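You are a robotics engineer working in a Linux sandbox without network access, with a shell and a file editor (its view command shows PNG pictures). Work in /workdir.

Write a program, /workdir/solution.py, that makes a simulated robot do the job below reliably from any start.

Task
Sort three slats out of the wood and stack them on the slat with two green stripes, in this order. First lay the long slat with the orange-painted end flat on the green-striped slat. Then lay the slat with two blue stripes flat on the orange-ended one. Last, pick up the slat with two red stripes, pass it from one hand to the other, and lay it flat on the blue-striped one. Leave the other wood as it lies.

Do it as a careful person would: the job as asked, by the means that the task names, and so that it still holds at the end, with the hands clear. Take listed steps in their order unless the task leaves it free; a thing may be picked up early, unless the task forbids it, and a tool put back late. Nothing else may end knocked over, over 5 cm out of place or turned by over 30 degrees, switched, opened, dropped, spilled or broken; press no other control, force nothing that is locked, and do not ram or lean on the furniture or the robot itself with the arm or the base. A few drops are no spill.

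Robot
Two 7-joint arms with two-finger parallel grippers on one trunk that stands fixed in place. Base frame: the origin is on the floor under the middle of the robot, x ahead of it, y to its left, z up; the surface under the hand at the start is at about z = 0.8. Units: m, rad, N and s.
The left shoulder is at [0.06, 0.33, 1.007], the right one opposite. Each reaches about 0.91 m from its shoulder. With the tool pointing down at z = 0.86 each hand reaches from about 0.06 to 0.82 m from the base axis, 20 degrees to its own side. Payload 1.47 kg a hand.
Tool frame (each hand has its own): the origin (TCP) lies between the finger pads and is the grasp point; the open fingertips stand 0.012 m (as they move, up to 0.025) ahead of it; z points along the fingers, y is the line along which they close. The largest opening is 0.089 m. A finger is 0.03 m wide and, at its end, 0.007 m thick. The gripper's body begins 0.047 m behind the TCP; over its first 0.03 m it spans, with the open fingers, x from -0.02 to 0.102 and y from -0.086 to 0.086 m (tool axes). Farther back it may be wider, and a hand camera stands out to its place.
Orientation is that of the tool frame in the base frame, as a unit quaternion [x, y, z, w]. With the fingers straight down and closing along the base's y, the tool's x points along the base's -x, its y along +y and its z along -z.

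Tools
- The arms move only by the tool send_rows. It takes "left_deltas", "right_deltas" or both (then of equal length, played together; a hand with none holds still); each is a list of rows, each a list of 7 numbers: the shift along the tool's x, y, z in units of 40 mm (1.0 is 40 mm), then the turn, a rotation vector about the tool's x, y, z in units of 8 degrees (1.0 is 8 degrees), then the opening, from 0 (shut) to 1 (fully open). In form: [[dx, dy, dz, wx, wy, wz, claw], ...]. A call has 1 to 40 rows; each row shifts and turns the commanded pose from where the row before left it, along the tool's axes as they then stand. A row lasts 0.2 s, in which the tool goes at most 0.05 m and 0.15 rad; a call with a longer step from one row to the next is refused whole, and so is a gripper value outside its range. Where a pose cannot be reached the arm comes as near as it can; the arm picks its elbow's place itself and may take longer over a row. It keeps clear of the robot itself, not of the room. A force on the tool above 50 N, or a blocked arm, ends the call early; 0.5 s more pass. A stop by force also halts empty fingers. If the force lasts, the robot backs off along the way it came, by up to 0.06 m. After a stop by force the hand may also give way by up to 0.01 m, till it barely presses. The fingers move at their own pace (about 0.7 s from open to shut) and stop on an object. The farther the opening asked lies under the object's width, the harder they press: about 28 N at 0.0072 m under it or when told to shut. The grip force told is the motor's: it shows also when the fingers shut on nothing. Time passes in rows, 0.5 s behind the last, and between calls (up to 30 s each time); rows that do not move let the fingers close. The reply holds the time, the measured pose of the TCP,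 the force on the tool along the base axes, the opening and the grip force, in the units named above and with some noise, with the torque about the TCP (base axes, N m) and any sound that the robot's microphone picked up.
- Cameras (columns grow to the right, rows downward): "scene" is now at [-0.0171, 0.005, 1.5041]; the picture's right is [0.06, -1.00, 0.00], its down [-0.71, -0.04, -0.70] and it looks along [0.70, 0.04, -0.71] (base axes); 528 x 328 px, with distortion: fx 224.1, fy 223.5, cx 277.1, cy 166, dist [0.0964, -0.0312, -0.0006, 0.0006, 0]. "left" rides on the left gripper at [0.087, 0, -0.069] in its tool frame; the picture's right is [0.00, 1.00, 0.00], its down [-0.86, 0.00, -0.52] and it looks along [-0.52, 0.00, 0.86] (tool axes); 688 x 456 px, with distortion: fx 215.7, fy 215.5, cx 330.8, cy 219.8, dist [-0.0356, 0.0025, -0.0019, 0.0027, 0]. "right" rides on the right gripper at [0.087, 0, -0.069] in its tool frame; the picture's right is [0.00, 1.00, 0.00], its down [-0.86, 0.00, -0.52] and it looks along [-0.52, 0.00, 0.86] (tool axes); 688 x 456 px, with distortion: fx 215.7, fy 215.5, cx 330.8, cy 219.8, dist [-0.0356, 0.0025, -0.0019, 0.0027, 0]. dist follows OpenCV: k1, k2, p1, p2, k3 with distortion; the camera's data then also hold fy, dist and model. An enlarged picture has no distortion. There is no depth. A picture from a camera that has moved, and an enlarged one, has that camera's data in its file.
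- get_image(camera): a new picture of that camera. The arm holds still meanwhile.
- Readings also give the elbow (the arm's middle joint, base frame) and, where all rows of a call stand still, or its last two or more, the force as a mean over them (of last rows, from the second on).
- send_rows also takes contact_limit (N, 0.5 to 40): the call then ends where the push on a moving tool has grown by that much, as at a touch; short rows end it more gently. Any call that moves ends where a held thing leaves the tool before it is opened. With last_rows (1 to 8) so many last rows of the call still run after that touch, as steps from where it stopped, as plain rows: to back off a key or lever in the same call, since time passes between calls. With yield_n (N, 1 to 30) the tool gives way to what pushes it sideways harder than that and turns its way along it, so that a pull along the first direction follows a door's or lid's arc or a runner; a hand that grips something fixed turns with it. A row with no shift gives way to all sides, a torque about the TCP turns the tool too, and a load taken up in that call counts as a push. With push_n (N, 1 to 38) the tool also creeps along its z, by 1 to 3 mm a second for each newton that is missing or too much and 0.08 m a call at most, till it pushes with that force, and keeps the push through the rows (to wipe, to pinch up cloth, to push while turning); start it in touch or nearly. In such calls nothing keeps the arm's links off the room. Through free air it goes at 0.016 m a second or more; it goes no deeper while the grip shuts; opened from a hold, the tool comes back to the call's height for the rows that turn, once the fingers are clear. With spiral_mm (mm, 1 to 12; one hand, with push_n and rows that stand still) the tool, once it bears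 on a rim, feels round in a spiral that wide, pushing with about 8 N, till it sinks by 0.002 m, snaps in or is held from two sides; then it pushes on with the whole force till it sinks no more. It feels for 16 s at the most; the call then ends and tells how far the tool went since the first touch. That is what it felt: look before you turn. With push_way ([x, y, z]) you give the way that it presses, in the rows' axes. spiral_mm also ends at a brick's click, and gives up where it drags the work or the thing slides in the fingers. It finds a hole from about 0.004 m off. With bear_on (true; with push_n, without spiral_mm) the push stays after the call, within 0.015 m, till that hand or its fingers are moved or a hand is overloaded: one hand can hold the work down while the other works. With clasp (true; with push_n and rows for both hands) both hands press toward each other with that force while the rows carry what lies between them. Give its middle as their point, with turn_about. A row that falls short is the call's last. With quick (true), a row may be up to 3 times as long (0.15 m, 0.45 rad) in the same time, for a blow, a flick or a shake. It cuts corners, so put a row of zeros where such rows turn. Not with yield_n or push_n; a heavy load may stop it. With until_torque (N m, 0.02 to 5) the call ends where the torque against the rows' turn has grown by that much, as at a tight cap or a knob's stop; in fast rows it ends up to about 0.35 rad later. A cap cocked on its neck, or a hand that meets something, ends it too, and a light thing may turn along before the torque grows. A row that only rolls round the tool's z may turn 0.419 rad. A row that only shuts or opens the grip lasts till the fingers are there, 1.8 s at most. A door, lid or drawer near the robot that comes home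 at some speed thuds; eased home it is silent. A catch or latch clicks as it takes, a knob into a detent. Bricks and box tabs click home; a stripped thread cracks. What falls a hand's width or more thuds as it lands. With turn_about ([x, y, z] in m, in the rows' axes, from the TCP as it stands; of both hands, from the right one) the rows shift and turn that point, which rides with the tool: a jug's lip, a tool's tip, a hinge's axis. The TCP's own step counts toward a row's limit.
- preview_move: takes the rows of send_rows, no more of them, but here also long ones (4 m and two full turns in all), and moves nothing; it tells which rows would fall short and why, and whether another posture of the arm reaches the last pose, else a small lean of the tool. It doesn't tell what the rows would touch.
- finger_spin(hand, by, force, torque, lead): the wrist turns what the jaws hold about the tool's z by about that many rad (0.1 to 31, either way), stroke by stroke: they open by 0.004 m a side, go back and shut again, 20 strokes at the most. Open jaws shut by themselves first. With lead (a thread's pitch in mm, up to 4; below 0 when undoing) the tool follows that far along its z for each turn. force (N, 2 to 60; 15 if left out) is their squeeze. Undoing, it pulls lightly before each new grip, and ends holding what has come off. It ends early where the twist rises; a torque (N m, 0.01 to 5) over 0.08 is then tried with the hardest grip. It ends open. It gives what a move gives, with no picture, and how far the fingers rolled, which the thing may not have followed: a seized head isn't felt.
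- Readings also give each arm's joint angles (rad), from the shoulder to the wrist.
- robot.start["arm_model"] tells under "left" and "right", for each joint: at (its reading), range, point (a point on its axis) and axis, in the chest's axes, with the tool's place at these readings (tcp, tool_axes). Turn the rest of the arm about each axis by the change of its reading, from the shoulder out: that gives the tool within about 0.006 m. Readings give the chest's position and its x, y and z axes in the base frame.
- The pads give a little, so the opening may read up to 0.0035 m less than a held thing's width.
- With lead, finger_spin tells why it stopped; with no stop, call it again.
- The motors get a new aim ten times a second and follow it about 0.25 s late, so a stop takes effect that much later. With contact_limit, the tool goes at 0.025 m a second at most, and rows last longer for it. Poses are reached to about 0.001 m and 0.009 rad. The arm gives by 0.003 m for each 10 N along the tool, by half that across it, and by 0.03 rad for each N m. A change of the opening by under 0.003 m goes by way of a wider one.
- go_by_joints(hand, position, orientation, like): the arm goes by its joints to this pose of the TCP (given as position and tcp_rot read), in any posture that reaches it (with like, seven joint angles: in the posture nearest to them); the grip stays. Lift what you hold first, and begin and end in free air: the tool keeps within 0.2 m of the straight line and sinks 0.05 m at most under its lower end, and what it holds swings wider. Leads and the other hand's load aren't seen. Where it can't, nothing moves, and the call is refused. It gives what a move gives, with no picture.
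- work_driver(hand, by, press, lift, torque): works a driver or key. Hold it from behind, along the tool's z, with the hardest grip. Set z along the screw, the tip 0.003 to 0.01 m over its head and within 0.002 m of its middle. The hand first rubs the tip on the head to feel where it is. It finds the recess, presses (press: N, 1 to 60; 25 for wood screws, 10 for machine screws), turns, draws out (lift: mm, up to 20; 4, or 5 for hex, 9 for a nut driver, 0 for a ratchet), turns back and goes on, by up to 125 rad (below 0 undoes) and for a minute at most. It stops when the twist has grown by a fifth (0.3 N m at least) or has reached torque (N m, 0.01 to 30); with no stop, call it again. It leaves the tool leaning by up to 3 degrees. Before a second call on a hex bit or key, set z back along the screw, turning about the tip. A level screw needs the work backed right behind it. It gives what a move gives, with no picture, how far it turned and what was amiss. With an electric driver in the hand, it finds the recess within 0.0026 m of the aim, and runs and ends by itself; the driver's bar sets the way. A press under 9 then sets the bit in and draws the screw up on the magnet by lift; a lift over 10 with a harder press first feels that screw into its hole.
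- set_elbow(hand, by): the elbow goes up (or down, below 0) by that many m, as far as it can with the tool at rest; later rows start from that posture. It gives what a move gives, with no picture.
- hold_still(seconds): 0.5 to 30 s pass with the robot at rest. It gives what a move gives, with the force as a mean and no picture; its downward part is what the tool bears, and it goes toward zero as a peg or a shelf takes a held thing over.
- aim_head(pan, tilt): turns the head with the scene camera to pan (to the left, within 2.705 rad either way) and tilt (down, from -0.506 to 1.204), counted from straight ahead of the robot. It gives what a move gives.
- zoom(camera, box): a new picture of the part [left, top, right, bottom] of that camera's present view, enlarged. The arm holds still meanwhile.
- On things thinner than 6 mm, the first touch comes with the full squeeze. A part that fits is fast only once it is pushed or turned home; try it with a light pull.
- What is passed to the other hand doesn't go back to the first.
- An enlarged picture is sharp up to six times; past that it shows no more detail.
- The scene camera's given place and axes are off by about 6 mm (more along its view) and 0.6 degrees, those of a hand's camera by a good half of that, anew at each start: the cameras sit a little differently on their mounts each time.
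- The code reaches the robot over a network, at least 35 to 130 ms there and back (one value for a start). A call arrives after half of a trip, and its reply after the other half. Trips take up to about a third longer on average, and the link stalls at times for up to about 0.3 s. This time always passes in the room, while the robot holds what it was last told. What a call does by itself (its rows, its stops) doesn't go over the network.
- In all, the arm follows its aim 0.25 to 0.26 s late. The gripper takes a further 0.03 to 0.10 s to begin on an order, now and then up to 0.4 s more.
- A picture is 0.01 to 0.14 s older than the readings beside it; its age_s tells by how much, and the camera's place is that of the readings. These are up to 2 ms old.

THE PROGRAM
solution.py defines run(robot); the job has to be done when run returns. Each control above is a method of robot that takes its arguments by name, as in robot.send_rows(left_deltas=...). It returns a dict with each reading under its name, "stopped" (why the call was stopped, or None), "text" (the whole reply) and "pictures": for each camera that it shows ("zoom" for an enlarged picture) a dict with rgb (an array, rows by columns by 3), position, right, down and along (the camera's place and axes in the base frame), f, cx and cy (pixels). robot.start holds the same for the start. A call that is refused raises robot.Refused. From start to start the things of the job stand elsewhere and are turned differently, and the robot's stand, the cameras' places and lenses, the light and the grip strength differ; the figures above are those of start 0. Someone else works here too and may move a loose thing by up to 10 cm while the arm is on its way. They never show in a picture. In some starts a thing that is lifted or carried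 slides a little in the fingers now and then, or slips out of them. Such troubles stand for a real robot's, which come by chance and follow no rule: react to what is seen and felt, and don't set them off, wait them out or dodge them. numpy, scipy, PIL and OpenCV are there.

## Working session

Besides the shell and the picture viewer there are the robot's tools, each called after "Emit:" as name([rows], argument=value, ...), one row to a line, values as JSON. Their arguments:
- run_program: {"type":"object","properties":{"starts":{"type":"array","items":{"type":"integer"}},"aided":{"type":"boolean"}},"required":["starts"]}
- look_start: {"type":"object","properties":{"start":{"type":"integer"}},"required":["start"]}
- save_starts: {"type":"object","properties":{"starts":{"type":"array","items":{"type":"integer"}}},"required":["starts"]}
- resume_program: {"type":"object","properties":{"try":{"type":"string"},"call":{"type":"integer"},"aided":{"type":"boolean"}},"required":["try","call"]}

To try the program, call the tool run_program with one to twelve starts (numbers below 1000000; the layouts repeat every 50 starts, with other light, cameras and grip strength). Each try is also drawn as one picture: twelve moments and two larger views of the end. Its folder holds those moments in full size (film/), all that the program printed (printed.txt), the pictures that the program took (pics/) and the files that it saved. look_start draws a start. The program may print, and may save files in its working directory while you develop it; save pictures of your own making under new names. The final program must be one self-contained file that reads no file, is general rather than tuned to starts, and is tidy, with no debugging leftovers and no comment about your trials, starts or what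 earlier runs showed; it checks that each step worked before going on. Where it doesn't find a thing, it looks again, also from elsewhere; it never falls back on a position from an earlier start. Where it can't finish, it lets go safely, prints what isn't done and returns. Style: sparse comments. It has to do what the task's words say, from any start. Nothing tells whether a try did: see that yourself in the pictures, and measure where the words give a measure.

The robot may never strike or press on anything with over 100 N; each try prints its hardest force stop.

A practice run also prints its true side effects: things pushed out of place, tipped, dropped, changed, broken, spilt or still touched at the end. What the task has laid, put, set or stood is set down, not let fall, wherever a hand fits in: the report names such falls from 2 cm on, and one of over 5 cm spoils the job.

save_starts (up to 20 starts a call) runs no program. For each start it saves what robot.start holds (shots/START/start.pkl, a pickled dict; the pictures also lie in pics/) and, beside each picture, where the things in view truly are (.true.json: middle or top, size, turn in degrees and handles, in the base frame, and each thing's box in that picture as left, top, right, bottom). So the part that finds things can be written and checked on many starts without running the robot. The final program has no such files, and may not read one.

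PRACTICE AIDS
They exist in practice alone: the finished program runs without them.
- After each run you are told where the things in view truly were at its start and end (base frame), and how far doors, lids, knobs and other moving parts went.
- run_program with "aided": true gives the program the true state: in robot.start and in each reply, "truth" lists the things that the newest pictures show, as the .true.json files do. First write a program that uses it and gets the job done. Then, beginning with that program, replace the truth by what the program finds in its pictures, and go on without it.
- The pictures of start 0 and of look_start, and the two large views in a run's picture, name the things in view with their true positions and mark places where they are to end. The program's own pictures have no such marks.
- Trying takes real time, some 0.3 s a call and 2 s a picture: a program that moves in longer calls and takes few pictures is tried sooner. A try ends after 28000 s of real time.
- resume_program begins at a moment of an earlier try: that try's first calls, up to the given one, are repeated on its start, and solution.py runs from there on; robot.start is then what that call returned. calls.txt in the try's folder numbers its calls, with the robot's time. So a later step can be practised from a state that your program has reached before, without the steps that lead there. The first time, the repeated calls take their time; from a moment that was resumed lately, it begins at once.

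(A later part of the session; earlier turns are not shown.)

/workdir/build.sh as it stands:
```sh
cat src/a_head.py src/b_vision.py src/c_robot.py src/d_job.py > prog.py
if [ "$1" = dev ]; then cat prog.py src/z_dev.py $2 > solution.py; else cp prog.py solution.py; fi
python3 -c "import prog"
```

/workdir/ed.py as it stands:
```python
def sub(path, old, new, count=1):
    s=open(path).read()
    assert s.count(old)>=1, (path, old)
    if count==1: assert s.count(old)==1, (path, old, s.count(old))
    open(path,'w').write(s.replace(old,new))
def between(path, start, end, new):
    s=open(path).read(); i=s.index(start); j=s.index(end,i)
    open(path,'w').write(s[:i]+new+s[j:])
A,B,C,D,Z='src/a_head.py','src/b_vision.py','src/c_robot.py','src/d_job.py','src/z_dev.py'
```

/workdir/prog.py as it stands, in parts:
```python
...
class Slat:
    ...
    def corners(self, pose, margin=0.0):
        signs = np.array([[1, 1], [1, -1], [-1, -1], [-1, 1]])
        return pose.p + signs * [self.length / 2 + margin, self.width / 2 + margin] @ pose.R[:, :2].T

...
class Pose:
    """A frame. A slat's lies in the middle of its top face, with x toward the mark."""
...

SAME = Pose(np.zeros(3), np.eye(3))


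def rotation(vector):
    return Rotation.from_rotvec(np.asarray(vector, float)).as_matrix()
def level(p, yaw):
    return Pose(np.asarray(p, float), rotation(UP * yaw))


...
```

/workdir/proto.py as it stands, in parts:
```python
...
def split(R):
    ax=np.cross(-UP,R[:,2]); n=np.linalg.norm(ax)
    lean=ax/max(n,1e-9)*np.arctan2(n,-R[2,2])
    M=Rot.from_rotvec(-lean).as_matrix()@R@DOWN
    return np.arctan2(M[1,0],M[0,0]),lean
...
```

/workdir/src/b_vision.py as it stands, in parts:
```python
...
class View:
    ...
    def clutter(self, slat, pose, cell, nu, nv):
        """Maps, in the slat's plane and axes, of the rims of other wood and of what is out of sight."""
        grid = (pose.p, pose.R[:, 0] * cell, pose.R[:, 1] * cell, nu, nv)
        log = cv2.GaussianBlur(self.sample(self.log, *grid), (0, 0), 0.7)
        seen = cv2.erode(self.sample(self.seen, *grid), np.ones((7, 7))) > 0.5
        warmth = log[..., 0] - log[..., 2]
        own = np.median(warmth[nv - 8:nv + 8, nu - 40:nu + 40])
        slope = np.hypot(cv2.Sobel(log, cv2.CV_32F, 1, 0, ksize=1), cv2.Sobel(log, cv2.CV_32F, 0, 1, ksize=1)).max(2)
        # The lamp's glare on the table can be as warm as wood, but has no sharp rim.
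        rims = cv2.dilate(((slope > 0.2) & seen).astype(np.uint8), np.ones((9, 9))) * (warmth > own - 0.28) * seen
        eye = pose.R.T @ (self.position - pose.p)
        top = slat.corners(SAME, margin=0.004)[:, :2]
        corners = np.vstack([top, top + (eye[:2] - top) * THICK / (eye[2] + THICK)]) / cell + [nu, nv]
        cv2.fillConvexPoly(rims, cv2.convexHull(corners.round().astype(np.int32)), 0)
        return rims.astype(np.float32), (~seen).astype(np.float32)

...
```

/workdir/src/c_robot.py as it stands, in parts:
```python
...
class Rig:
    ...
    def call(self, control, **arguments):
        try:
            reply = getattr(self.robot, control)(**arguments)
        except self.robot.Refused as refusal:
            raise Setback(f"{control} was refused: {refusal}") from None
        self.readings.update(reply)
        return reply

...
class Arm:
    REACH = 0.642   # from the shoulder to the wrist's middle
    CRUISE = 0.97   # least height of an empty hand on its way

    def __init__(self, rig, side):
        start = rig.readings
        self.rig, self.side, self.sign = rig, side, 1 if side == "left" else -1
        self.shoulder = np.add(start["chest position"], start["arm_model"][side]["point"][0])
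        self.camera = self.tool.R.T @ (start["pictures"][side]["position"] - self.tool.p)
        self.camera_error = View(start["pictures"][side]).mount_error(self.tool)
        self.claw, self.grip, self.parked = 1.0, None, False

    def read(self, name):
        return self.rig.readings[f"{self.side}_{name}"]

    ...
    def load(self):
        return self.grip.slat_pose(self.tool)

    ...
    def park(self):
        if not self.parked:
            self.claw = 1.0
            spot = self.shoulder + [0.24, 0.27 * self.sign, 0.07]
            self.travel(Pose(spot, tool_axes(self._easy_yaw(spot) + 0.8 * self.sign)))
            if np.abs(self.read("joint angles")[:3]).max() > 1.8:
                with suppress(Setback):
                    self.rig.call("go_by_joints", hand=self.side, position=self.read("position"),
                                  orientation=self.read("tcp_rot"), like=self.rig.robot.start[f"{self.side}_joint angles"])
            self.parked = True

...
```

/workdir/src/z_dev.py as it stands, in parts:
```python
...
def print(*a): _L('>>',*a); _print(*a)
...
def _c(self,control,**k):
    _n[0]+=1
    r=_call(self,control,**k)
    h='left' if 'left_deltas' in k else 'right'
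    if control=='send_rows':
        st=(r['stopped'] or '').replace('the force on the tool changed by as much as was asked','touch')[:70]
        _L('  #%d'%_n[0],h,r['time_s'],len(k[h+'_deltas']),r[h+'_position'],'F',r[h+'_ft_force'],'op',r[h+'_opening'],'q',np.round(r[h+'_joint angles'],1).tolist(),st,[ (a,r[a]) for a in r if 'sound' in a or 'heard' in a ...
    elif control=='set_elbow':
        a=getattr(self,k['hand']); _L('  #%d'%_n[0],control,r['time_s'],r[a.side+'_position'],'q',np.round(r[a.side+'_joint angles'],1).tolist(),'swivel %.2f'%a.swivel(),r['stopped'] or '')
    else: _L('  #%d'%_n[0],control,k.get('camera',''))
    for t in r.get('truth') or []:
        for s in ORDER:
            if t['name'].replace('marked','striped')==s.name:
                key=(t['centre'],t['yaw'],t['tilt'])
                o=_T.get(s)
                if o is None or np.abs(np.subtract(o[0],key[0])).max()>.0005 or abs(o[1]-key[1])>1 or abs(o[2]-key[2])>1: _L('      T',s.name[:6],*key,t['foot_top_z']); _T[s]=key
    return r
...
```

```bash
cd /workdir && python3 - <<'E'
import glob,re,pickle,numpy as np
for s in range(30):
    st=pickle.load(open(f'shots/{s}/start.pkl','rb'))
    for side in('left','right'):
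        q=np.array(st[side+'_joint angles'])
        if np.abs(q[:3]).max()>1.3: print('start',s,side,q.round(1),st[side+'_position'])
Q={'left':[],'right':[]}
for r in sorted(glob.glob('runs/01[567]_*')):
    L=open(r+'/log.txt').read().split('\n')
    for i,l in enumerate(L):
        m=re.match(r'  #(\d+) (left|right) \S+ \d+ (\[.*?\]) F.* q (\[.*?\])',l)
        if m:
            p=np.array(eval(m[3])); q=np.array(eval(m[4]))
            if abs(p[0]-.3)<.01 and abs(abs(p[1])-.6)<.01:
                Q[m[2]].append(q)
                if np.abs(q-[-.5,-.4,-.2,2.1,-.1,1.4,.9]).max()>.8: print(r[5:],m[1],m[2],q,'|',[x[:90] for x in L[i+1:i+3] if 'go_by' in x or 'elbow' in x])
for k in Q: print(k,len(Q[k]),np.median(Q[k],0))
E
```

```text
start 2 right [ 1.4 -0.5 -0.8  2.  -0.4  1.4 -2.4] [0.4249, -0.1838, 1.0654]
start 3 right [ 1.5 -0.3 -0.9  2.  -0.2  1.3 -2.5] [0.4423, -0.1371, 1.041]
start 5 right [ 1.4 -0.5 -0.8  2.  -0.4  1.5 -2.4] [0.418, -0.1987, 1.0785]
start 9 right [ 1.4 -0.5 -0.8  2.  -0.4  1.5 -2.4] [0.4229, -0.1878, 1.0701]
start 11 right [ 1.5 -0.4 -0.9  2.  -0.3  1.4 -2.4] [0.4317, -0.1673, 1.0718]
start 14 right [ 1.4 -0.5 -0.8  2.  -0.4  1.5 -2.4] [0.4236, -0.1866, 1.0729]
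start 16 right [ 1.4 -0.5 -0.9  2.2 -0.4  1.3 -2.4] [0.4256, -0.182, 1.0226]
start 17 left [-1.5  0.8  2.   2.  -0.7  1.5 -2.5] [0.4894, 0.3136, 1.0238]
start 20 right [ 1.5 -0.3 -0.9  2.1 -0.2  1.3 -2.5] [0.4407, -0.1408, 1.0234]
start 21 right [ 1.4 -0.4 -0.9  2.1 -0.3  1.3 -2.5] [0.4353, -0.1571, 1.0158]
start 24 right [ 1.5 -0.3 -0.9  2.  -0.3  1.4 -2.5] [0.4386, -0.1478, 1.0503]
start 27 right [ 1.4 -0.6 -0.8  2.1 -0.4  1.4 -2.4] [0.4169, -0.201, 1.0578]
start 28 right [ 1.4 -0.4 -0.9  2.1 -0.3  1.3 -2.4] [0.431, -0.1688, 1.0191]
016_start17 2 left [-2.7  0.7  2.3  2.1 -0.5  1.6  1.3] | ['  #3 set_elbow 17.0 [0.2998, 0.6008, 1.0786] q [-3.0, 0.6, 2.4, 2.1, -0.4, 1.5, 1.2] swive', '  #4 go_by_joints ']
016_start17 44 left [-2.4  1.   2.2  2.  -0.8  1.8  1.6] | ['  #45 set_elbow 109.0 [0.3017, 0.6014, 1.0766] q [-3.0, 0.6, 2.4, 2.1, -0.4, 1.5, 1.2] swi', '  #46 go_by_joints ']
016_start17 131 left [-2.6  0.9  2.2  2.  -0.6  1.7  1.4] | ['  #132 set_elbow 282.4 [0.3059, 0.6005, 1.078] q [-3.1, 0.5, 2.4, 2.1, -0.3, 1.5, 1.1] swi', '  #133 go_by_joints ']
017_start53 2 left [ 1.7  0.4 -2.7  2.1  0.2  1.4  0.6] | ['  #3 go_by_joints ']
017_start53 45 left [ 1.  -1.3 -0.8  2.  -0.9  2.1  1.8] | ['  #46 set_elbow 126.6 [0.2966, 0.5978, 1.0743] q [0.2, -0.6, -0.8, 2.1, -0.4, 1.5, 1.2] sw']
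left 92 [-0.4  -0.4  -0.4   2.1  -0.2   1.4   0.95]
right 97 [-0.2 -0.5 -0.5  2.1 -0.2  1.5  1. ]
```

```bash
cd /workdir && python3 - <<'E'
import glob,re,pickle,numpy as np
for r in sorted(glob.glob('runs/01[567]_*')):
    L=open(r+'/log.txt').read().split('\n'); Q=[]
    for i,l in enumerate(L):
        m=re.match(r'  #(\d+) (left|right) \S+ \d+ (\[.*?\]) F.* q (\[.*?\])',l)
        if m: Q.append(eval(m[4]))
    Q=np.array(Q); print(r[5:],np.abs(Q).max(0),Q[:,3].min(),Q[:,5].min(),sum('set_elbow' in l for l in L))
E
```

```text
015_start10 [1.2 0.8 0.8 2.6 0.8 1.5 2.4] 1.1 0.2 3
015_start11 [0.8 0.8 1.1 2.8 0.8 1.7 2.7] 0.9 0.2 4
015_start2 [0.6 1.1 0.6 2.3 0.6 1.7 2.5] 0.7 0.6 3
015_start6 [0.7 0.9 0.8 2.4 0.5 1.6 2.8] 0.8 0.4 3
015_start9 [0.7 0.9 0.9 2.5 0.6 1.6 2.5] 0.8 0.3 2
016_start12 [0.8 1.1 0.7 2.3 0.4 1.5 2.2] 0.6 0.7 3
016_start13 [0.8 0.9 0.8 2.6 0.9 1.7 2.8] 0.7 0.4 2
016_start14 [1.1 1.  0.8 2.7 0.5 1.6 2.8] 0.8 0.4 7
016_start15 [0.8 1.1 0.7 2.4 0.5 1.6 2.3] 0.7 0.6 2
016_start16 [0.7 0.9 0.9 2.3 0.5 1.6 2.6] 0.8 0.4 7
016_start17 [3.  1.3 2.8 2.3 1.7 1.8 2. ] 0.7 0.7 9
016_start18 [0.8 0.9 1.1 2.6 0.5 1.6 2.7] 0.9 0.2 4
016_start19 [0.6 0.8 0.9 2.8 0.6 1.5 2.6] 1.0 0.2 2
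016_start20 [1.  0.9 0.8 2.6 0.5 1.6 2.6] 0.9 0.2 3
016_start21 [1.1 1.2 1.  3.  0.7 1.9 2.9] 0.8 0.2 11
016_start22 [0.7 1.1 1.1 2.5 0.6 1.6 2.8] 0.7 0.2 5
016_start23 [0.9 0.9 0.8 2.5 0.8 1.5 2.7] 0.9 0.4 3
017_start20 [1.1 0.9 0.7 2.6 0.7 1.6 2.4] 0.9 0.2 4
017_start21 [0.7 0.9 1.2 2.9 0.7 1.8 2.8] 1.0 0.2 4
017_start24 [0.6 0.8 0.9 2.5 0.6 1.7 2.8] 0.9 0.3 3
017_start25 [1.  0.9 0.8 2.6 0.9 1.6 2.8] 0.9 0.4 4
017_start26 [0.7 0.9 0.8 2.6 0.4 1.6 2.7] 0.9 0.4 5
017_start27 [0.8 0.8 0.9 2.8 0.6 1.7 2.9] 0.9 0.4 5
017_start28 [0.7 0.9 1.1 2.7 0.6 1.7 2.6] 0.8 0.3 6
017_start29 [0.7 1.1 0.7 2.3 0.6 1.6 2.4] 0.7 0.5 2
017_start50 [0.6 0.9 0.7 2.4 0.6 1.5 2.4] 1.0 0.5 1
017_start51 [0.9 1.  0.8 2.4 0.5 1.6 2.8] 0.7 0.4 4
017_start52 [0.7 1.1 0.7 2.3 0.5 1.7 2.6] 0.6 0.6 5
017_start53 [3.1 1.4 2.7 2.5 1.4 2.1 3.1] 0.7 0.3 8
```

```bash
cd /workdir && python3 - <<'E'
from ed import *
sub(C,"""    CRUISE = 0.97   # least height of an empty hand on its way
""","""    CRUISE = 0.97   # least height of an empty hand on its way
    RESTING = [-0.4, -0.4, -0.3, 2.1, -0.2, 1.4, 1.0]  # a posture with room in every joint
""")
sub(C,"""            if np.abs(self.read("joint angles")[:3]).max() > 1.8:
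                with suppress(Setback):
                    self.rig.call("go_by_joints", hand=self.side, position=self.read("position"),
                                  orientation=self.read("tcp_rot"), like=self.rig.robot.start[f"{self.side}_joint angles"])
""","""            if np.abs(np.subtract(self.read("joint angles"), self.RESTING)).max() > 1.1:
                with suppress(Setback):
                    self.rig.call("go_by_joints", hand=self.side, position=self.read("position"),
                                  orientation=self.read("tcp_rot"), like=self.RESTING)
""")
sub(Z,"""    elif control=='set_elbow':""","""    elif control in('set_elbow','go_by_joints'):""")
sub(A,"SAME = Pose(np.zeros(3), np.eye(3))\n\n\n","")
sub(B,"slat.corners(SAME, margin=0.004)","slat.corners(level(np.zeros(3), 0), margin=0.004)")
E
sh build.sh dev
```

```text
(no output)
```

Emit:
run_program(starts=[53,17,51,25,29,54,55,56,57,58,59,60], aided=true)

```text
start 53: the program ran to its end; ended at 277 s after 123 calls; force stops 0; side effects: none; picture: runs/018_start53/film.png
truly, at the start (base frame, m): orange-ended slat middle [0.757, 0.393, 0.853], turned 25.0 degrees; green-marked slat middle [0.398, -0.167, 0.807], turned 93.0 degrees; blue-marked slat middle [0.764, -0.382, 0.807], turned -67.0 degrees; red-marked slat middle [0.822, -0.341, 0.807], turned -67.0 degrees; wooden slat middle [0.616, 0.356, 0.822], turned 17.0 degrees; wooden offcut middle [0.573, 0.338, 0.807], turned 16.0 degrees; wooden slat middle [0.612, 0.262, 0.807], turned 26.0 degrees; green-ended offcut middle [0.622, 0.201, 0.835], turned -96.0 degrees; wooden slat middle [0.612, 0.498, 0.808], turned -7.0 degrees; wooden slat middle [0.739, 0.354, 0.839], turned 21.0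 degrees; white-ended offcut middle [0.654, 0.513, 0.823], turned -98.0 degrees; wooden slat middle [0.568, 0.563, 0.808], turned -7.0 degrees; wooden slat middle [0.642, 0.11, 0.816], turned -112.0 degrees; wooden slat middle [0.624, 0.621, 0.808], turned -6.0 degrees; wooden slat middle [0.815, 0.394, 0.807], turned -10.0 degrees; blue-ended offcut middle [0.728, -0.025, 0.807], turned 22.0 degrees
truly, at the end (base frame, m): orange-ended slat middle [0.398, -0.166, 0.822], turned 94.0 degrees; green-marked slat middle [0.398, -0.167, 0.807], turned 93.0 degrees; blue-marked slat middle [0.397, -0.167, 0.837], turned -86.0 degrees; red-marked slat middle [0.397, -0.169, 0.852], turned -86.0 degrees; wooden slat middle [0.568, 0.563, 0.808], turned -7.0 degrees; wooden slat middle [0.624, 0.621, 0.808], turned -6.0 degrees; wooden slat middle [0.612, 0.498, 0.808], turned -7.0 degrees; white-ended offcut middle [0.654, 0.513, 0.823], turned -98.0 degrees
The orange-ended slat lies on the green-striped slat.
The blue-striped slat lies on the orange-ended slat.
The red-striped slat has passed from the right hand to the left.
The red-striped slat lies on the blue-striped slat.

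start 17: the program ran to its end; ended at 274 s after 122 calls; force stops 0; side effects: none; picture: runs/018_start17/film.png
truly, at the start (base frame, m): orange-ended slat middle [0.757, 0.393, 0.853], turned 25.0 degrees; green-marked slat middle [0.473, -0.138, 0.807], turned 87.0 degrees; blue-marked slat middle [0.764, -0.382, 0.807], turned -67.0 degrees; red-marked slat middle [0.822, -0.341, 0.807], turned -67.0 degrees; wooden offcut middle [0.573, 0.338, 0.807], turned 16.0 degrees; wooden slat middle [0.616, 0.356, 0.822], turned 17.0 degrees; wooden slat middle [0.612, 0.262, 0.807], turned 26.0 degrees; green-ended offcut middle [0.622, 0.201, 0.835], turned -96.0 degrees; wooden slat middle [0.612, 0.498, 0.808], turned -7.0 degrees; wooden slat middle [0.739, 0.354, 0.839], turned 21.0 degrees; white-ended offcut middle [0.654, 0.513, 0.823], turned -98.0 degrees; wooden slat middle [0.642, 0.11, 0.816], turned -112.0 degrees; wooden slat middle [0.568, 0.563, 0.808], turned -7.0 degrees; wooden slat middle [0.624, 0.621, 0.808], turned -6.0 degrees; wooden slat middle [0.815, 0.394, 0.807], turned -10.0 degrees; wooden offcut middle [0.851, 0.294, 0.807], turned 13.0 degrees
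truly, at the end (base frame, m): orange-ended slat middle [0.473, -0.14, 0.822], turned 87.0 degrees; green-marked slat middle [0.473, -0.138, 0.807], turned 87.0 degrees; blue-marked slat middle [0.474, -0.135, 0.837], turned -93.0 degrees; red-marked slat middle [0.474, -0.138, 0.852], turned -93.0 degrees; wooden slat middle [0.568, 0.563, 0.808], turned -7.0 degrees; wooden slat middle [0.624, 0.621, 0.808], turned -6.0 degrees; wooden slat middle [0.612, 0.498, 0.808], turned -7.0 degrees; white-ended offcut middle [0.654, 0.513, 0.823], turned -98.0 degrees
The orange-ended slat lies on the green-striped slat.
The blue-striped slat lies on the orange-ended slat.
The red-striped slat has passed from the right hand to the left.
The red-striped slat lies on the blue-striped slat.

start 51: the program ran to its end; ended at 253 s after 117 calls; force stops 0; side effects: none; picture: runs/018_start51/film.png
truly, at the start (base frame, m): orange-ended slat middle [0.707, 0.393, 0.853], turned 25.0 degrees; green-marked slat middle [0.417, -0.121, 0.807], turned -91.0 degrees; blue-marked slat middle [0.714, -0.382, 0.807], turned -67.0 degrees; red-marked slat middle [0.772, -0.341, 0.807], turned -67.0 degrees; wooden slat middle [0.518, 0.563, 0.808], turned -7.0 degrees; wooden slat middle [0.574, 0.621, 0.808], turned -6.0 degrees; wooden slat middle [0.562, 0.498, 0.808], turned -7.0 degrees; white-ended offcut middle [0.604, 0.513, 0.823], turned -98.0 degrees; wooden slat middle [0.592, 0.11, 0.816], turned -112.0 degrees; blue-ended offcut middle [0.678, -0.025, 0.807], turned 22.0 degrees; wooden offcut middle [0.694, -0.07, 0.807], turned 23.0 degrees; green-ended offcut middle [0.572, 0.202, 0.835], turned -96.0 degrees; wooden offcut middle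 [0.523, 0.338, 0.807], turned 16.0 degrees; wooden slat middle [0.566, 0.356, 0.822], turned 17.0 degrees; wooden slat middle [0.582, 0.905, 0.829], turned -172.0 degrees; wooden slat middle [0.747, -0.092, 0.822], turned -69.0 degrees
truly, at the end (base frame, m): orange-ended slat middle [0.417, -0.126, 0.822], turned 89.0 degrees; green-marked slat middle [0.417, -0.121, 0.807], turned -91.0 degrees; blue-marked slat middle [0.416, -0.12, 0.837], turned -91.0 degrees; red-marked slat middle [0.417, -0.121, 0.852], turned -91.0 degrees; wooden slat middle [0.518, 0.563, 0.808], turned -7.0 degrees; wooden slat middle [0.574, 0.621, 0.808], turned -6.0 degrees; wooden slat middle [0.562, 0.498, 0.808], turned -7.0 degrees; white-ended offcut middle [0.604, 0.513, 0.823], turned -98.0 degrees; wood crumb middle [0.634, -0.588, 0.802], turned -68.0 degrees; wooden slat middle [0.566, 0.356, 0.822], turned 17.0 degrees
The orange-ended slat lies on the green-striped slat.
The blue-striped slat lies on the orange-ended slat.
The red-striped slat has passed from the right hand to the left.
The red-striped slat lies on the blue-striped slat.

start 25: the program ran to its end; ended at 253 s after 121 calls; force stops 0; side effects: none; picture: runs/018_start25/film.png
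truly, at the start (base frame, m): orange-ended slat middle [0.707, 0.443, 0.853], turned 25.0 degrees; green-marked slat middle [0.354, -0.09, 0.807], turned -86.0 degrees; blue-marked slat middle [0.714, -0.332, 0.807], turned -67.0 degrees; red-marked slat middle [0.772, -0.291, 0.807], turned -67.0 degrees; wooden offcut middle [0.694, -0.02, 0.807], turned 23.0 degrees; blue-ended offcut middle [0.678, 0.025, 0.807], turned 22.0 degrees; wooden slat middle [0.518, 0.613, 0.808], turned -7.0 degrees; wooden slat middle [0.592, 0.16, 0.816], turned -112.0 degrees; wooden slat middle [0.747, -0.042, 0.822], turned -69.0 degrees; wooden slat middle [0.574, 0.671, 0.808], turned -6.0 degrees; wooden slat middle [0.562, 0.548, 0.808], turned -7.0 degrees; green-ended offcut middle [0.572, 0.251, 0.835], turned -96.0 degrees; white-ended offcut middle [0.604, 0.563, 0.823], turned -98.0 degrees; wooden offcut middle [0.523, 0.388, 0.807], turned 16.0 degrees; wooden slat middle [0.566, 0.406, 0.822], turned 17.0 degrees; wooden slat middle [0.837, -0.126, 0.807], turned -77.0 degrees
truly, at the end (base frame, m): orange-ended slat middle [0.355, -0.089, 0.822], turned 94.0 degrees; green-marked slat middle [0.354, -0.09, 0.807], turned -86.0 degrees; blue-marked slat middle [0.354, -0.091, 0.837], turned -86.0 degrees; red-marked slat middle [0.353, -0.094, 0.852], turned -86.0 degrees; wooden slat middle [0.518, 0.613, 0.808], turned -7.0 degrees; wooden slat middle [0.562, 0.548, 0.808], turned -7.0 degrees; wooden slat middle [0.574, 0.671, 0.808], turned -6.0 degrees; white-ended offcut middle [0.604, 0.563, 0.823], turned -98.0 degrees; wooden slat middle [0.566, 0.406, 0.822], turned 17.0 degrees; wood crumb middle [0.634, -0.539, 0.802], turned -68.0 degrees
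The orange-ended slat lies on the green-striped slat.
The blue-striped slat lies on the orange-ended slat.
The red-striped slat has passed from the right hand to the left.
The red-striped slat lies on the blue-striped slat.

start 29: the program ran to its end; ended at 253 s after 119 calls; force stops 0; side effects: none; picture: runs/018_start29/film.png
truly, at the start (base frame, m): orange-ended slat middle [0.757, 0.443, 0.853], turned 25.0 degrees; green-marked slat middle [0.436, -0.087, 0.807], turned -92.0 degrees; blue-marked slat middle [0.764, -0.332, 0.807], turned -67.0 degrees; red-marked slat middle [0.822, -0.291, 0.807], turned -67.0 degrees; wooden slat middle [0.568, 0.613, 0.808], turned -7.0 degrees; wooden slat middle [0.624, 0.671, 0.808], turned -6.0 degrees; wooden slat middle [0.612, 0.548, 0.808], turned -7.0 degrees; white-ended offcut middle [0.654, 0.563, 0.823], turned -98.0 degrees; wooden offcut middle [0.573, 0.388, 0.807], turned 16.0 degrees; wooden slat middle [0.642, 0.16, 0.816], turned -112.0 degrees; wooden slat middle [0.616, 0.406, 0.822], turned 17.0 degrees
truly, at the end (base frame, m): orange-ended slat middle [0.436, -0.088, 0.822], turned 88.0 degrees; green-marked slat middle [0.436, -0.087, 0.807], turned -92.0 degrees; blue-marked slat middle [0.435, -0.088, 0.837], turned -91.0 degrees; red-marked slat middle [0.435, -0.089, 0.852], turned -91.0 degrees; wooden slat middle [0.568, 0.613, 0.808], turned -7.0 degrees; wooden slat middle [0.612, 0.548, 0.808], turned -7.0 degrees; wooden slat middle [0.624, 0.671, 0.808], turned -6.0 degrees; white-ended offcut middle [0.654, 0.563, 0.823], turned -98.0 degrees; wooden offcut middle [0.573, 0.388, 0.807], turned 16.0 degrees; wooden slat middle [0.616, 0.406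, 0.822], turned 17.0 degrees
The orange-ended slat lies on the green-striped slat.
The blue-striped slat lies on the orange-ended slat.
The red-striped slat has passed from the right hand to the left.
The red-striped slat lies on the blue-striped slat.

start 54: the program ran to its end; ended at 299 s after 138 calls; force stops 0; side effects: none; picture: runs/018_start54/film.png
truly, at the start (base frame, m): orange-ended slat middle [0.657, 0.393, 0.853], turned 25.0 degrees; green-marked slat middle [0.331, -0.127, 0.807], turned -72.0 degrees; blue-marked slat middle [0.664, -0.382, 0.807], turned -67.0 degrees; red-marked slat middle [0.722, -0.341, 0.807], turned -67.0 degrees; wooden slat middle [0.468, 0.563, 0.808], turned -7.0 degrees; wooden slat middle [0.524, 0.621, 0.808], turned -6.0 degrees; wooden slat middle [0.542, 0.11, 0.816], turned -112.0 degrees; wooden slat middle [0.512, 0.498, 0.808], turned -7.0 degrees; blue-ended offcut middle [0.628, -0.025, 0.807], turned 22.0 degrees; white-ended offcut middle [0.554, 0.513, 0.823], turned -98.0 degrees; wooden offcut middle [0.644, -0.07, 0.807], turned 23.0 degrees; green-ended offcut middle [0.522, 0.201, 0.835], turned -96.0 degrees; wooden slat middle [0.697, -0.092, 0.822], turned -69.0 degrees; wooden slat middle [0.532, 0.905, 0.829], turned -172.0 degrees; wooden slat middle [0.516, 0.356, 0.822], turned 17.0 degrees; wooden slat middle [0.494, 0.948, 0.829], turned -172.0 degrees
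truly, at the end (base frame, m): orange-ended slat middle [0.332, -0.127, 0.822], turned -72.0 degrees; green-marked slat middle [0.331, -0.127, 0.807], turned -72.0 degrees; blue-marked slat middle [0.332, -0.127, 0.837], turned -72.0 degrees; red-marked slat middle [0.331, -0.126, 0.852], turned -72.0 degrees; wooden slat middle [0.468, 0.563, 0.808], turned -7.0 degrees; wooden slat middle [0.524, 0.621, 0.808], turned -6.0 degrees; wooden slat middle [0.512, 0.498, 0.808], turned -7.0 degrees; white-ended offcut middle [0.554, 0.513, 0.823], turned -98.0 degrees; wood crumb middle [0.584, -0.589, 0.802], turned -68.0 degrees; wooden slat middle [0.516, 0.356, 0.822], turned 17.0 degrees; wooden offcut middle [0.473, 0.338, 0.807], turned 16.0 degrees; wood crumb middle [0.603, -0.644, 0.802], turned 63.0 degrees; wood crumb middle [0.622, -0.61, 0.802], turned -65.0 degrees; wood crumb middle [0.646, -0.589, 0.802], turned -40.0 degrees
The orange-ended slat lies on the green-striped slat.
The blue-striped slat lies on the orange-ended slat.
Trying again: the red-striped slat slipped out of the right hand.
The red-striped slat has passed from the right hand to the left.
The red-striped slat lies on the blue-striped slat.

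start 55: the program ran to its end; ended at 267 s after 123 calls; force stops 0; side effects: none; picture: runs/018_start55/film.png
truly, at the start (base frame, m): orange-ended slat middle [0.707, 0.343, 0.853], turned 25.0 degrees; green-marked slat middle [0.368, -0.134, 0.807], turned 105.0 degrees; blue-marked slat middle [0.714, -0.432, 0.807], turned -67.0 degrees; red-marked slat middle [0.772, -0.391, 0.807], turned -67.0 degrees; wooden slat middle [0.518, 0.513, 0.808], turned -7.0 degrees; wooden slat middle [0.574, 0.571, 0.808], turned -6.0 degrees; wooden slat middle [0.562, 0.448, 0.808], turned -7.0 degrees; blue-ended offcut middle [0.678, -0.075, 0.807], turned 22.0 degrees; wooden offcut middle [0.694, -0.12, 0.807], turned 23.0 degrees; white-ended offcut middle [0.604, 0.463, 0.823], turned -98.0 degrees; wooden slat middle [0.592, 0.06, 0.816], turned -112.0 degrees; wooden slat middle [0.747, -0.142, 0.822], turned -69.0 degrees; wooden slat middle [0.582, 0.855, 0.829], turned -172.0 degrees; wooden slat middle [0.544, 0.898, 0.829], turned -172.0 degrees; wooden slat middle [0.586, 0.872, 0.83], turned -172.0 degrees; green-ended offcut middle [0.572, 0.151, 0.835], turned -96.0 degrees
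truly, at the end (base frame, m): orange-ended slat middle [0.369, -0.132, 0.822], turned -75.0 degrees; green-marked slat middle [0.368, -0.134, 0.807], turned 105.0 degrees; blue-marked slat middle [0.37, -0.132, 0.837], turned -75.0 degrees; red-marked slat middle [0.37, -0.132, 0.852], turned -75.0 degrees; wooden slat middle [0.518, 0.513, 0.808], turned -7.0 degrees; wooden slat middle [0.574, 0.571, 0.808], turned -6.0 degrees; wooden slat middle [0.562, 0.448, 0.808], turned -7.0 degrees; white-ended offcut middle [0.604, 0.463, 0.823], turned -98.0 degrees; wood crumb middle [0.634, -0.639, 0.802], turned -68.0 degrees
The orange-ended slat lies on the green-striped slat.
The blue-striped slat lies on the orange-ended slat.
The red-striped slat has passed from the right hand to the left.
The red-striped slat lies on the blue-striped slat.

start 56: the program ran to its end; ended at 262 s after 121 calls; force stops 0; side effects: none; picture: runs/018_start56/film.png
truly, at the start (base frame, m): orange-ended slat middle [0.707, 0.343, 0.853], turned 25.0 degrees; green-marked slat middle [0.423, -0.116, 0.807], turned -85.0 degrees; blue-marked slat middle [0.714, -0.432, 0.807], turned -67.0 degrees; red-marked slat middle [0.772, -0.391, 0.807], turned -67.0 degrees; wooden slat middle [0.518, 0.513, 0.808], turned -7.0 degrees; wooden slat middle [0.592, 0.06, 0.816], turned -112.0 degrees; blue-ended offcut middle [0.678, -0.075, 0.807], turned 22.0 degrees; wooden slat middle [0.574, 0.571, 0.808], turned -6.0 degrees; wooden offcut middle [0.694, -0.12, 0.807], turned 23.0 degrees; wooden slat middle [0.562, 0.448, 0.808], turned -7.0 degrees; wooden slat middle [0.747, -0.142, 0.822], turned -69.0 degrees; green-ended offcut middle [0.572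, 0.151, 0.835], turned -96.0 degrees; white-ended offcut middle [0.604, 0.463, 0.823], turned -98.0 degrees; wooden slat middle [0.582, 0.855, 0.829], turned -172.0 degrees; wooden slat middle [0.544, 0.898, 0.829], turned -172.0 degrees; wooden slat middle [0.586, 0.872, 0.83], turned -172.0 degrees
truly, at the end (base frame, m): orange-ended slat middle [0.423, -0.113, 0.822], turned 95.0 degrees; green-marked slat middle [0.423, -0.116, 0.807], turned -85.0 degrees; blue-marked slat middle [0.423, -0.112, 0.837], turned -85.0 degrees; red-marked slat middle [0.423, -0.114, 0.852], turned -85.0 degrees; wooden slat middle [0.518, 0.513, 0.808], turned -7.0 degrees; wooden slat middle [0.574, 0.571, 0.808], turned -6.0 degrees; wooden slat middle [0.562, 0.448, 0.808], turned -7.0 degrees; white-ended offcut middle [0.604, 0.463, 0.823], turned -98.0 degrees; wood crumb middle [0.634, -0.639, 0.802], turned -68.0 degrees
The orange-ended slat lies on the green-striped slat.
The blue-striped slat lies on the orange-ended slat.
The red-striped slat has passed from the right hand to the left.
The red-striped slat lies on the blue-striped slat.

start 57: the program ran to its end; ended at 251 s after 118 calls; force stops 0; side effects: none; picture: runs/018_start57/film.png
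truly, at the start (base frame, m): orange-ended slat middle [0.707, 0.443, 0.853], turned 25.0 degrees; green-marked slat middle [0.37, -0.123, 0.807], turned 70.0 degrees; blue-marked slat middle [0.714, -0.332, 0.807], turned -67.0 degrees; red-marked slat middle [0.772, -0.291, 0.807], turned -67.0 degrees; wooden slat middle [0.518, 0.613, 0.808], turned -7.0 degrees; wooden offcut middle [0.694, -0.02, 0.807], turned 23.0 degrees; blue-ended offcut middle [0.678, 0.025, 0.807], turned 22.0 degrees; wooden slat middle [0.574, 0.671, 0.808], turned -6.0 degrees; wooden slat middle [0.562, 0.548, 0.808], turned -7.0 degrees; wooden slat middle [0.747, -0.042, 0.822], turned -69.0 degrees; white-ended offcut middle [0.604, 0.563, 0.823], turned -98.0 degrees; wooden slat middle [0.592, 0.16, 0.816], turned -112.0 degrees; wooden offcut middle [0.523, 0.388, 0.807], turned 16.0 degrees; wooden slat middle [0.566, 0.406, 0.822], turned 17.0 degrees; green-ended offcut middle [0.572, 0.251, 0.835], turned -96.0 degrees; wooden slat middle [0.837, -0.126, 0.807], turned -77.0 degrees
truly, at the end (base frame, m): orange-ended slat middle [0.371, -0.127, 0.822], turned 71.0 degrees; green-marked slat middle [0.37, -0.123, 0.807], turned 70.0 degrees; blue-marked slat middle [0.372, -0.128, 0.837], turned -110.0 degrees; red-marked slat middle [0.374, -0.126, 0.852], turned -109.0 degrees; wooden slat middle [0.518, 0.613, 0.808], turned -7.0 degrees; wooden slat middle [0.562, 0.548, 0.808], turned -7.0 degrees; wooden slat middle [0.574, 0.671, 0.808], turned -6.0 degrees; white-ended offcut middle [0.604, 0.563, 0.823], turned -98.0 degrees; wooden offcut middle [0.523, 0.388, 0.807], turned 16.0 degrees; wooden slat middle [0.566, 0.406, 0.822], turned 17.0 degrees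; wood crumb middle [0.634, -0.539, 0.802], turned -68.0 degrees; wood crumb middle [0.653, -0.594, 0.802], turned 63.0 degrees
The orange-ended slat lies on the green-striped slat.
The blue-striped slat lies on the orange-ended slat.
The red-striped slat has passed from the right hand to the left.
The red-striped slat lies on the blue-striped slat.

start 58: the program ran to its end; ended at 307 s after 140 calls; force stops 0; side effects: none; picture: runs/018_start58/film.png
truly, at the start (base frame, m): orange-ended slat middle [0.757, 0.443, 0.853], turned 25.0 degrees; green-marked slat middle [0.412, -0.097, 0.807], turned 102.0 degrees; blue-marked slat middle [0.764, -0.332, 0.807], turned -67.0 degrees; red-marked slat middle [0.822, -0.291, 0.807], turned -67.0 degrees; wooden slat middle [0.568, 0.613, 0.808], turned -7.0 degrees; wooden slat middle [0.642, 0.16, 0.816], turned -112.0 degrees; wooden slat middle [0.624, 0.671, 0.808], turned -6.0 degrees; wooden slat middle [0.612, 0.548, 0.808], turned -7.0 degrees
truly, at the end (base frame, m): orange-ended slat middle [0.411, -0.088, 0.822], turned 102.0 degrees; green-marked slat middle [0.412, -0.097, 0.807], turned 102.0 degrees; blue-marked slat middle [0.413, -0.093, 0.837], turned -78.0 degrees; red-marked slat middle [0.414, -0.094, 0.852], turned -78.0 degrees; wooden slat middle [0.568, 0.613, 0.808], turned -7.0 degrees; wooden slat middle [0.612, 0.548, 0.808], turned -7.0 degrees; wooden slat middle [0.624, 0.671, 0.808], turned -6.0 degrees; white-ended offcut middle [0.654, 0.563, 0.823], turned -98.0 degrees; wooden offcut middle [0.573, 0.388, 0.807], turned 16.0 degrees; wooden slat middle [0.616, 0.406, 0.822], turned 17.0 degrees
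Trying again: the orange-ended slat slipped out of the left hand.
The orange-ended slat lies on the green-striped slat.
The blue-striped slat lies on the orange-ended slat.
The red-striped slat has passed from the right hand to the left.
The red-striped slat lies on the blue-striped slat.

start 59: the program ran to its end; ended at 268 s after 122 calls; force stops 0; side effects: none; picture: runs/018_start59/film.png
truly, at the start (base frame, m): orange-ended slat middle [0.707, 0.343, 0.853], turned 25.0 degrees; green-marked slat middle [0.388, -0.117, 0.807], turned -80.0 degrees; blue-marked slat middle [0.714, -0.432, 0.807], turned -67.0 degrees; red-marked slat middle [0.772, -0.391, 0.807], turned -67.0 degrees; wooden offcut middle [0.694, -0.12, 0.807], turned 23.0 degrees; wooden slat middle [0.747, -0.142, 0.822], turned -69.0 degrees; blue-ended offcut middle [0.678, -0.075, 0.807], turned 22.0 degrees; wooden slat middle [0.837, -0.226, 0.807], turned -77.0 degrees; white-marked slat middle [0.857, -0.382, 0.838], turned -76.0 degrees; wooden slat middle [0.518, 0.513, 0.808], turned -7.0 degrees; wooden slat middle [0.592, 0.06, 0.816], turned -112.0 degrees; wooden slat middle [0.574, 0.571, 0.808], turned -6.0 degrees; wooden offcut middle [0.858, -0.088, 0.822], turned -69.0 degrees; wooden offcut middle [0.9, -0.326, 0.822], turned -98.0 degrees; wooden slat middle [0.928, -0.372, 0.871], turned -93.0 degrees; wooden slat middle [0.889, -0.122, 0.807], turned -77.0 degrees
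truly, at the end (base frame, m): orange-ended slat middle [0.388, -0.113, 0.822], turned -80.0 degrees; green-marked slat middle [0.388, -0.117, 0.807], turned -80.0 degrees; blue-marked slat middle [0.388, -0.114, 0.837], turned -80.0 degrees; red-marked slat middle [0.388, -0.112, 0.852], turned -79.0 degrees; wooden slat middle [0.518, 0.513, 0.808], turned -7.0 degrees; wooden slat middle [0.574, 0.571, 0.808], turned -6.0 degrees; wooden slat middle [0.562, 0.448, 0.808], turned -7.0 degrees; white-ended offcut middle [0.604, 0.463, 0.823], turned -98.0 degrees; wood crumb middle [0.634, -0.639, 0.802], turned -68.0 degrees
The orange-ended slat lies on the green-striped slat.
The blue-striped slat lies on the orange-ended slat.
The red-striped slat has passed from the right hand to the left.
The red-striped slat lies on the blue-striped slat.

start 60: the program ran to its end; ended at 275 s after 128 calls; force stops 0; side effects: none; picture: runs/018_start60/film.png
truly, at the start (base frame, m): orange-ended slat middle [0.657, 0.443, 0.853], turned 25.0 degrees; green-marked slat middle [0.329, -0.114, 0.807], turned -80.0 degrees; blue-marked slat middle [0.664, -0.332, 0.807], turned -67.0 degrees; red-marked slat middle [0.722, -0.291, 0.807], turned -67.0 degrees; wooden slat middle [0.516, 0.406, 0.822], turned 17.0 degrees; wooden slat middle [0.512, 0.313, 0.807], turned 26.0 degrees; wooden slat middle [0.639, 0.404, 0.839], turned 21.0 degrees; green-ended offcut middle [0.522, 0.252, 0.835], turned -96.0 degrees; wooden slat middle [0.512, 0.548, 0.808], turned -7.0 degrees; white-ended offcut middle [0.554, 0.563, 0.823], turned -98.0 degrees; wooden slat middle [0.468, 0.613, 0.808], turned -7.0 degrees; wooden slat middle [0.542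, 0.16, 0.816], turned -112.0 degrees; wooden slat middle [0.715, 0.444, 0.807], turned -10.0 degrees; wooden offcut middle [0.751, 0.344, 0.807], turned 13.0 degrees; wooden slat middle [0.524, 0.671, 0.808], turned -6.0 degrees; wooden slat middle [0.752, 0.569, 0.824], turned -23.0 degrees
truly, at the end (base frame, m): orange-ended slat middle [0.329, -0.115, 0.822], turned -80.0 degrees; green-marked slat middle [0.329, -0.114, 0.807], turned -80.0 degrees; blue-marked slat middle [0.329, -0.115, 0.837], turned -80.0 degrees; red-marked slat middle [0.329, -0.115, 0.852], turned -80.0 degrees; wooden slat middle [0.468, 0.613, 0.808], turned -7.0 degrees; wooden slat middle [0.512, 0.548, 0.808], turned -7.0 degrees; wooden slat middle [0.524, 0.671, 0.808], turned -6.0 degrees; white-ended offcut middle [0.554, 0.563, 0.823], turned -98.0 degrees; wooden slat middle [0.516, 0.406, 0.822], turned 17.0 degrees; wood crumb middle [0.584, -0.538, 0.802], turned -68.0 degrees; wood crumb middle [0.604, -0.594, 0.802], turned 63.0 degrees; wood crumb middle [0.622, -0.56, 0.802], turned -65.0 degrees; wood crumb middle [0.646, -0.539, 0.802], turned -40.0 degrees; wooden slat middle [0.512, 0.313, 0.807], turned 26.0 degrees
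The orange-ended slat lies on the green-striped slat.
The blue-striped slat lies on the orange-ended slat.
The red-striped slat has passed from the right hand to the left.
The red-striped slat lies on the blue-striped slat.
```

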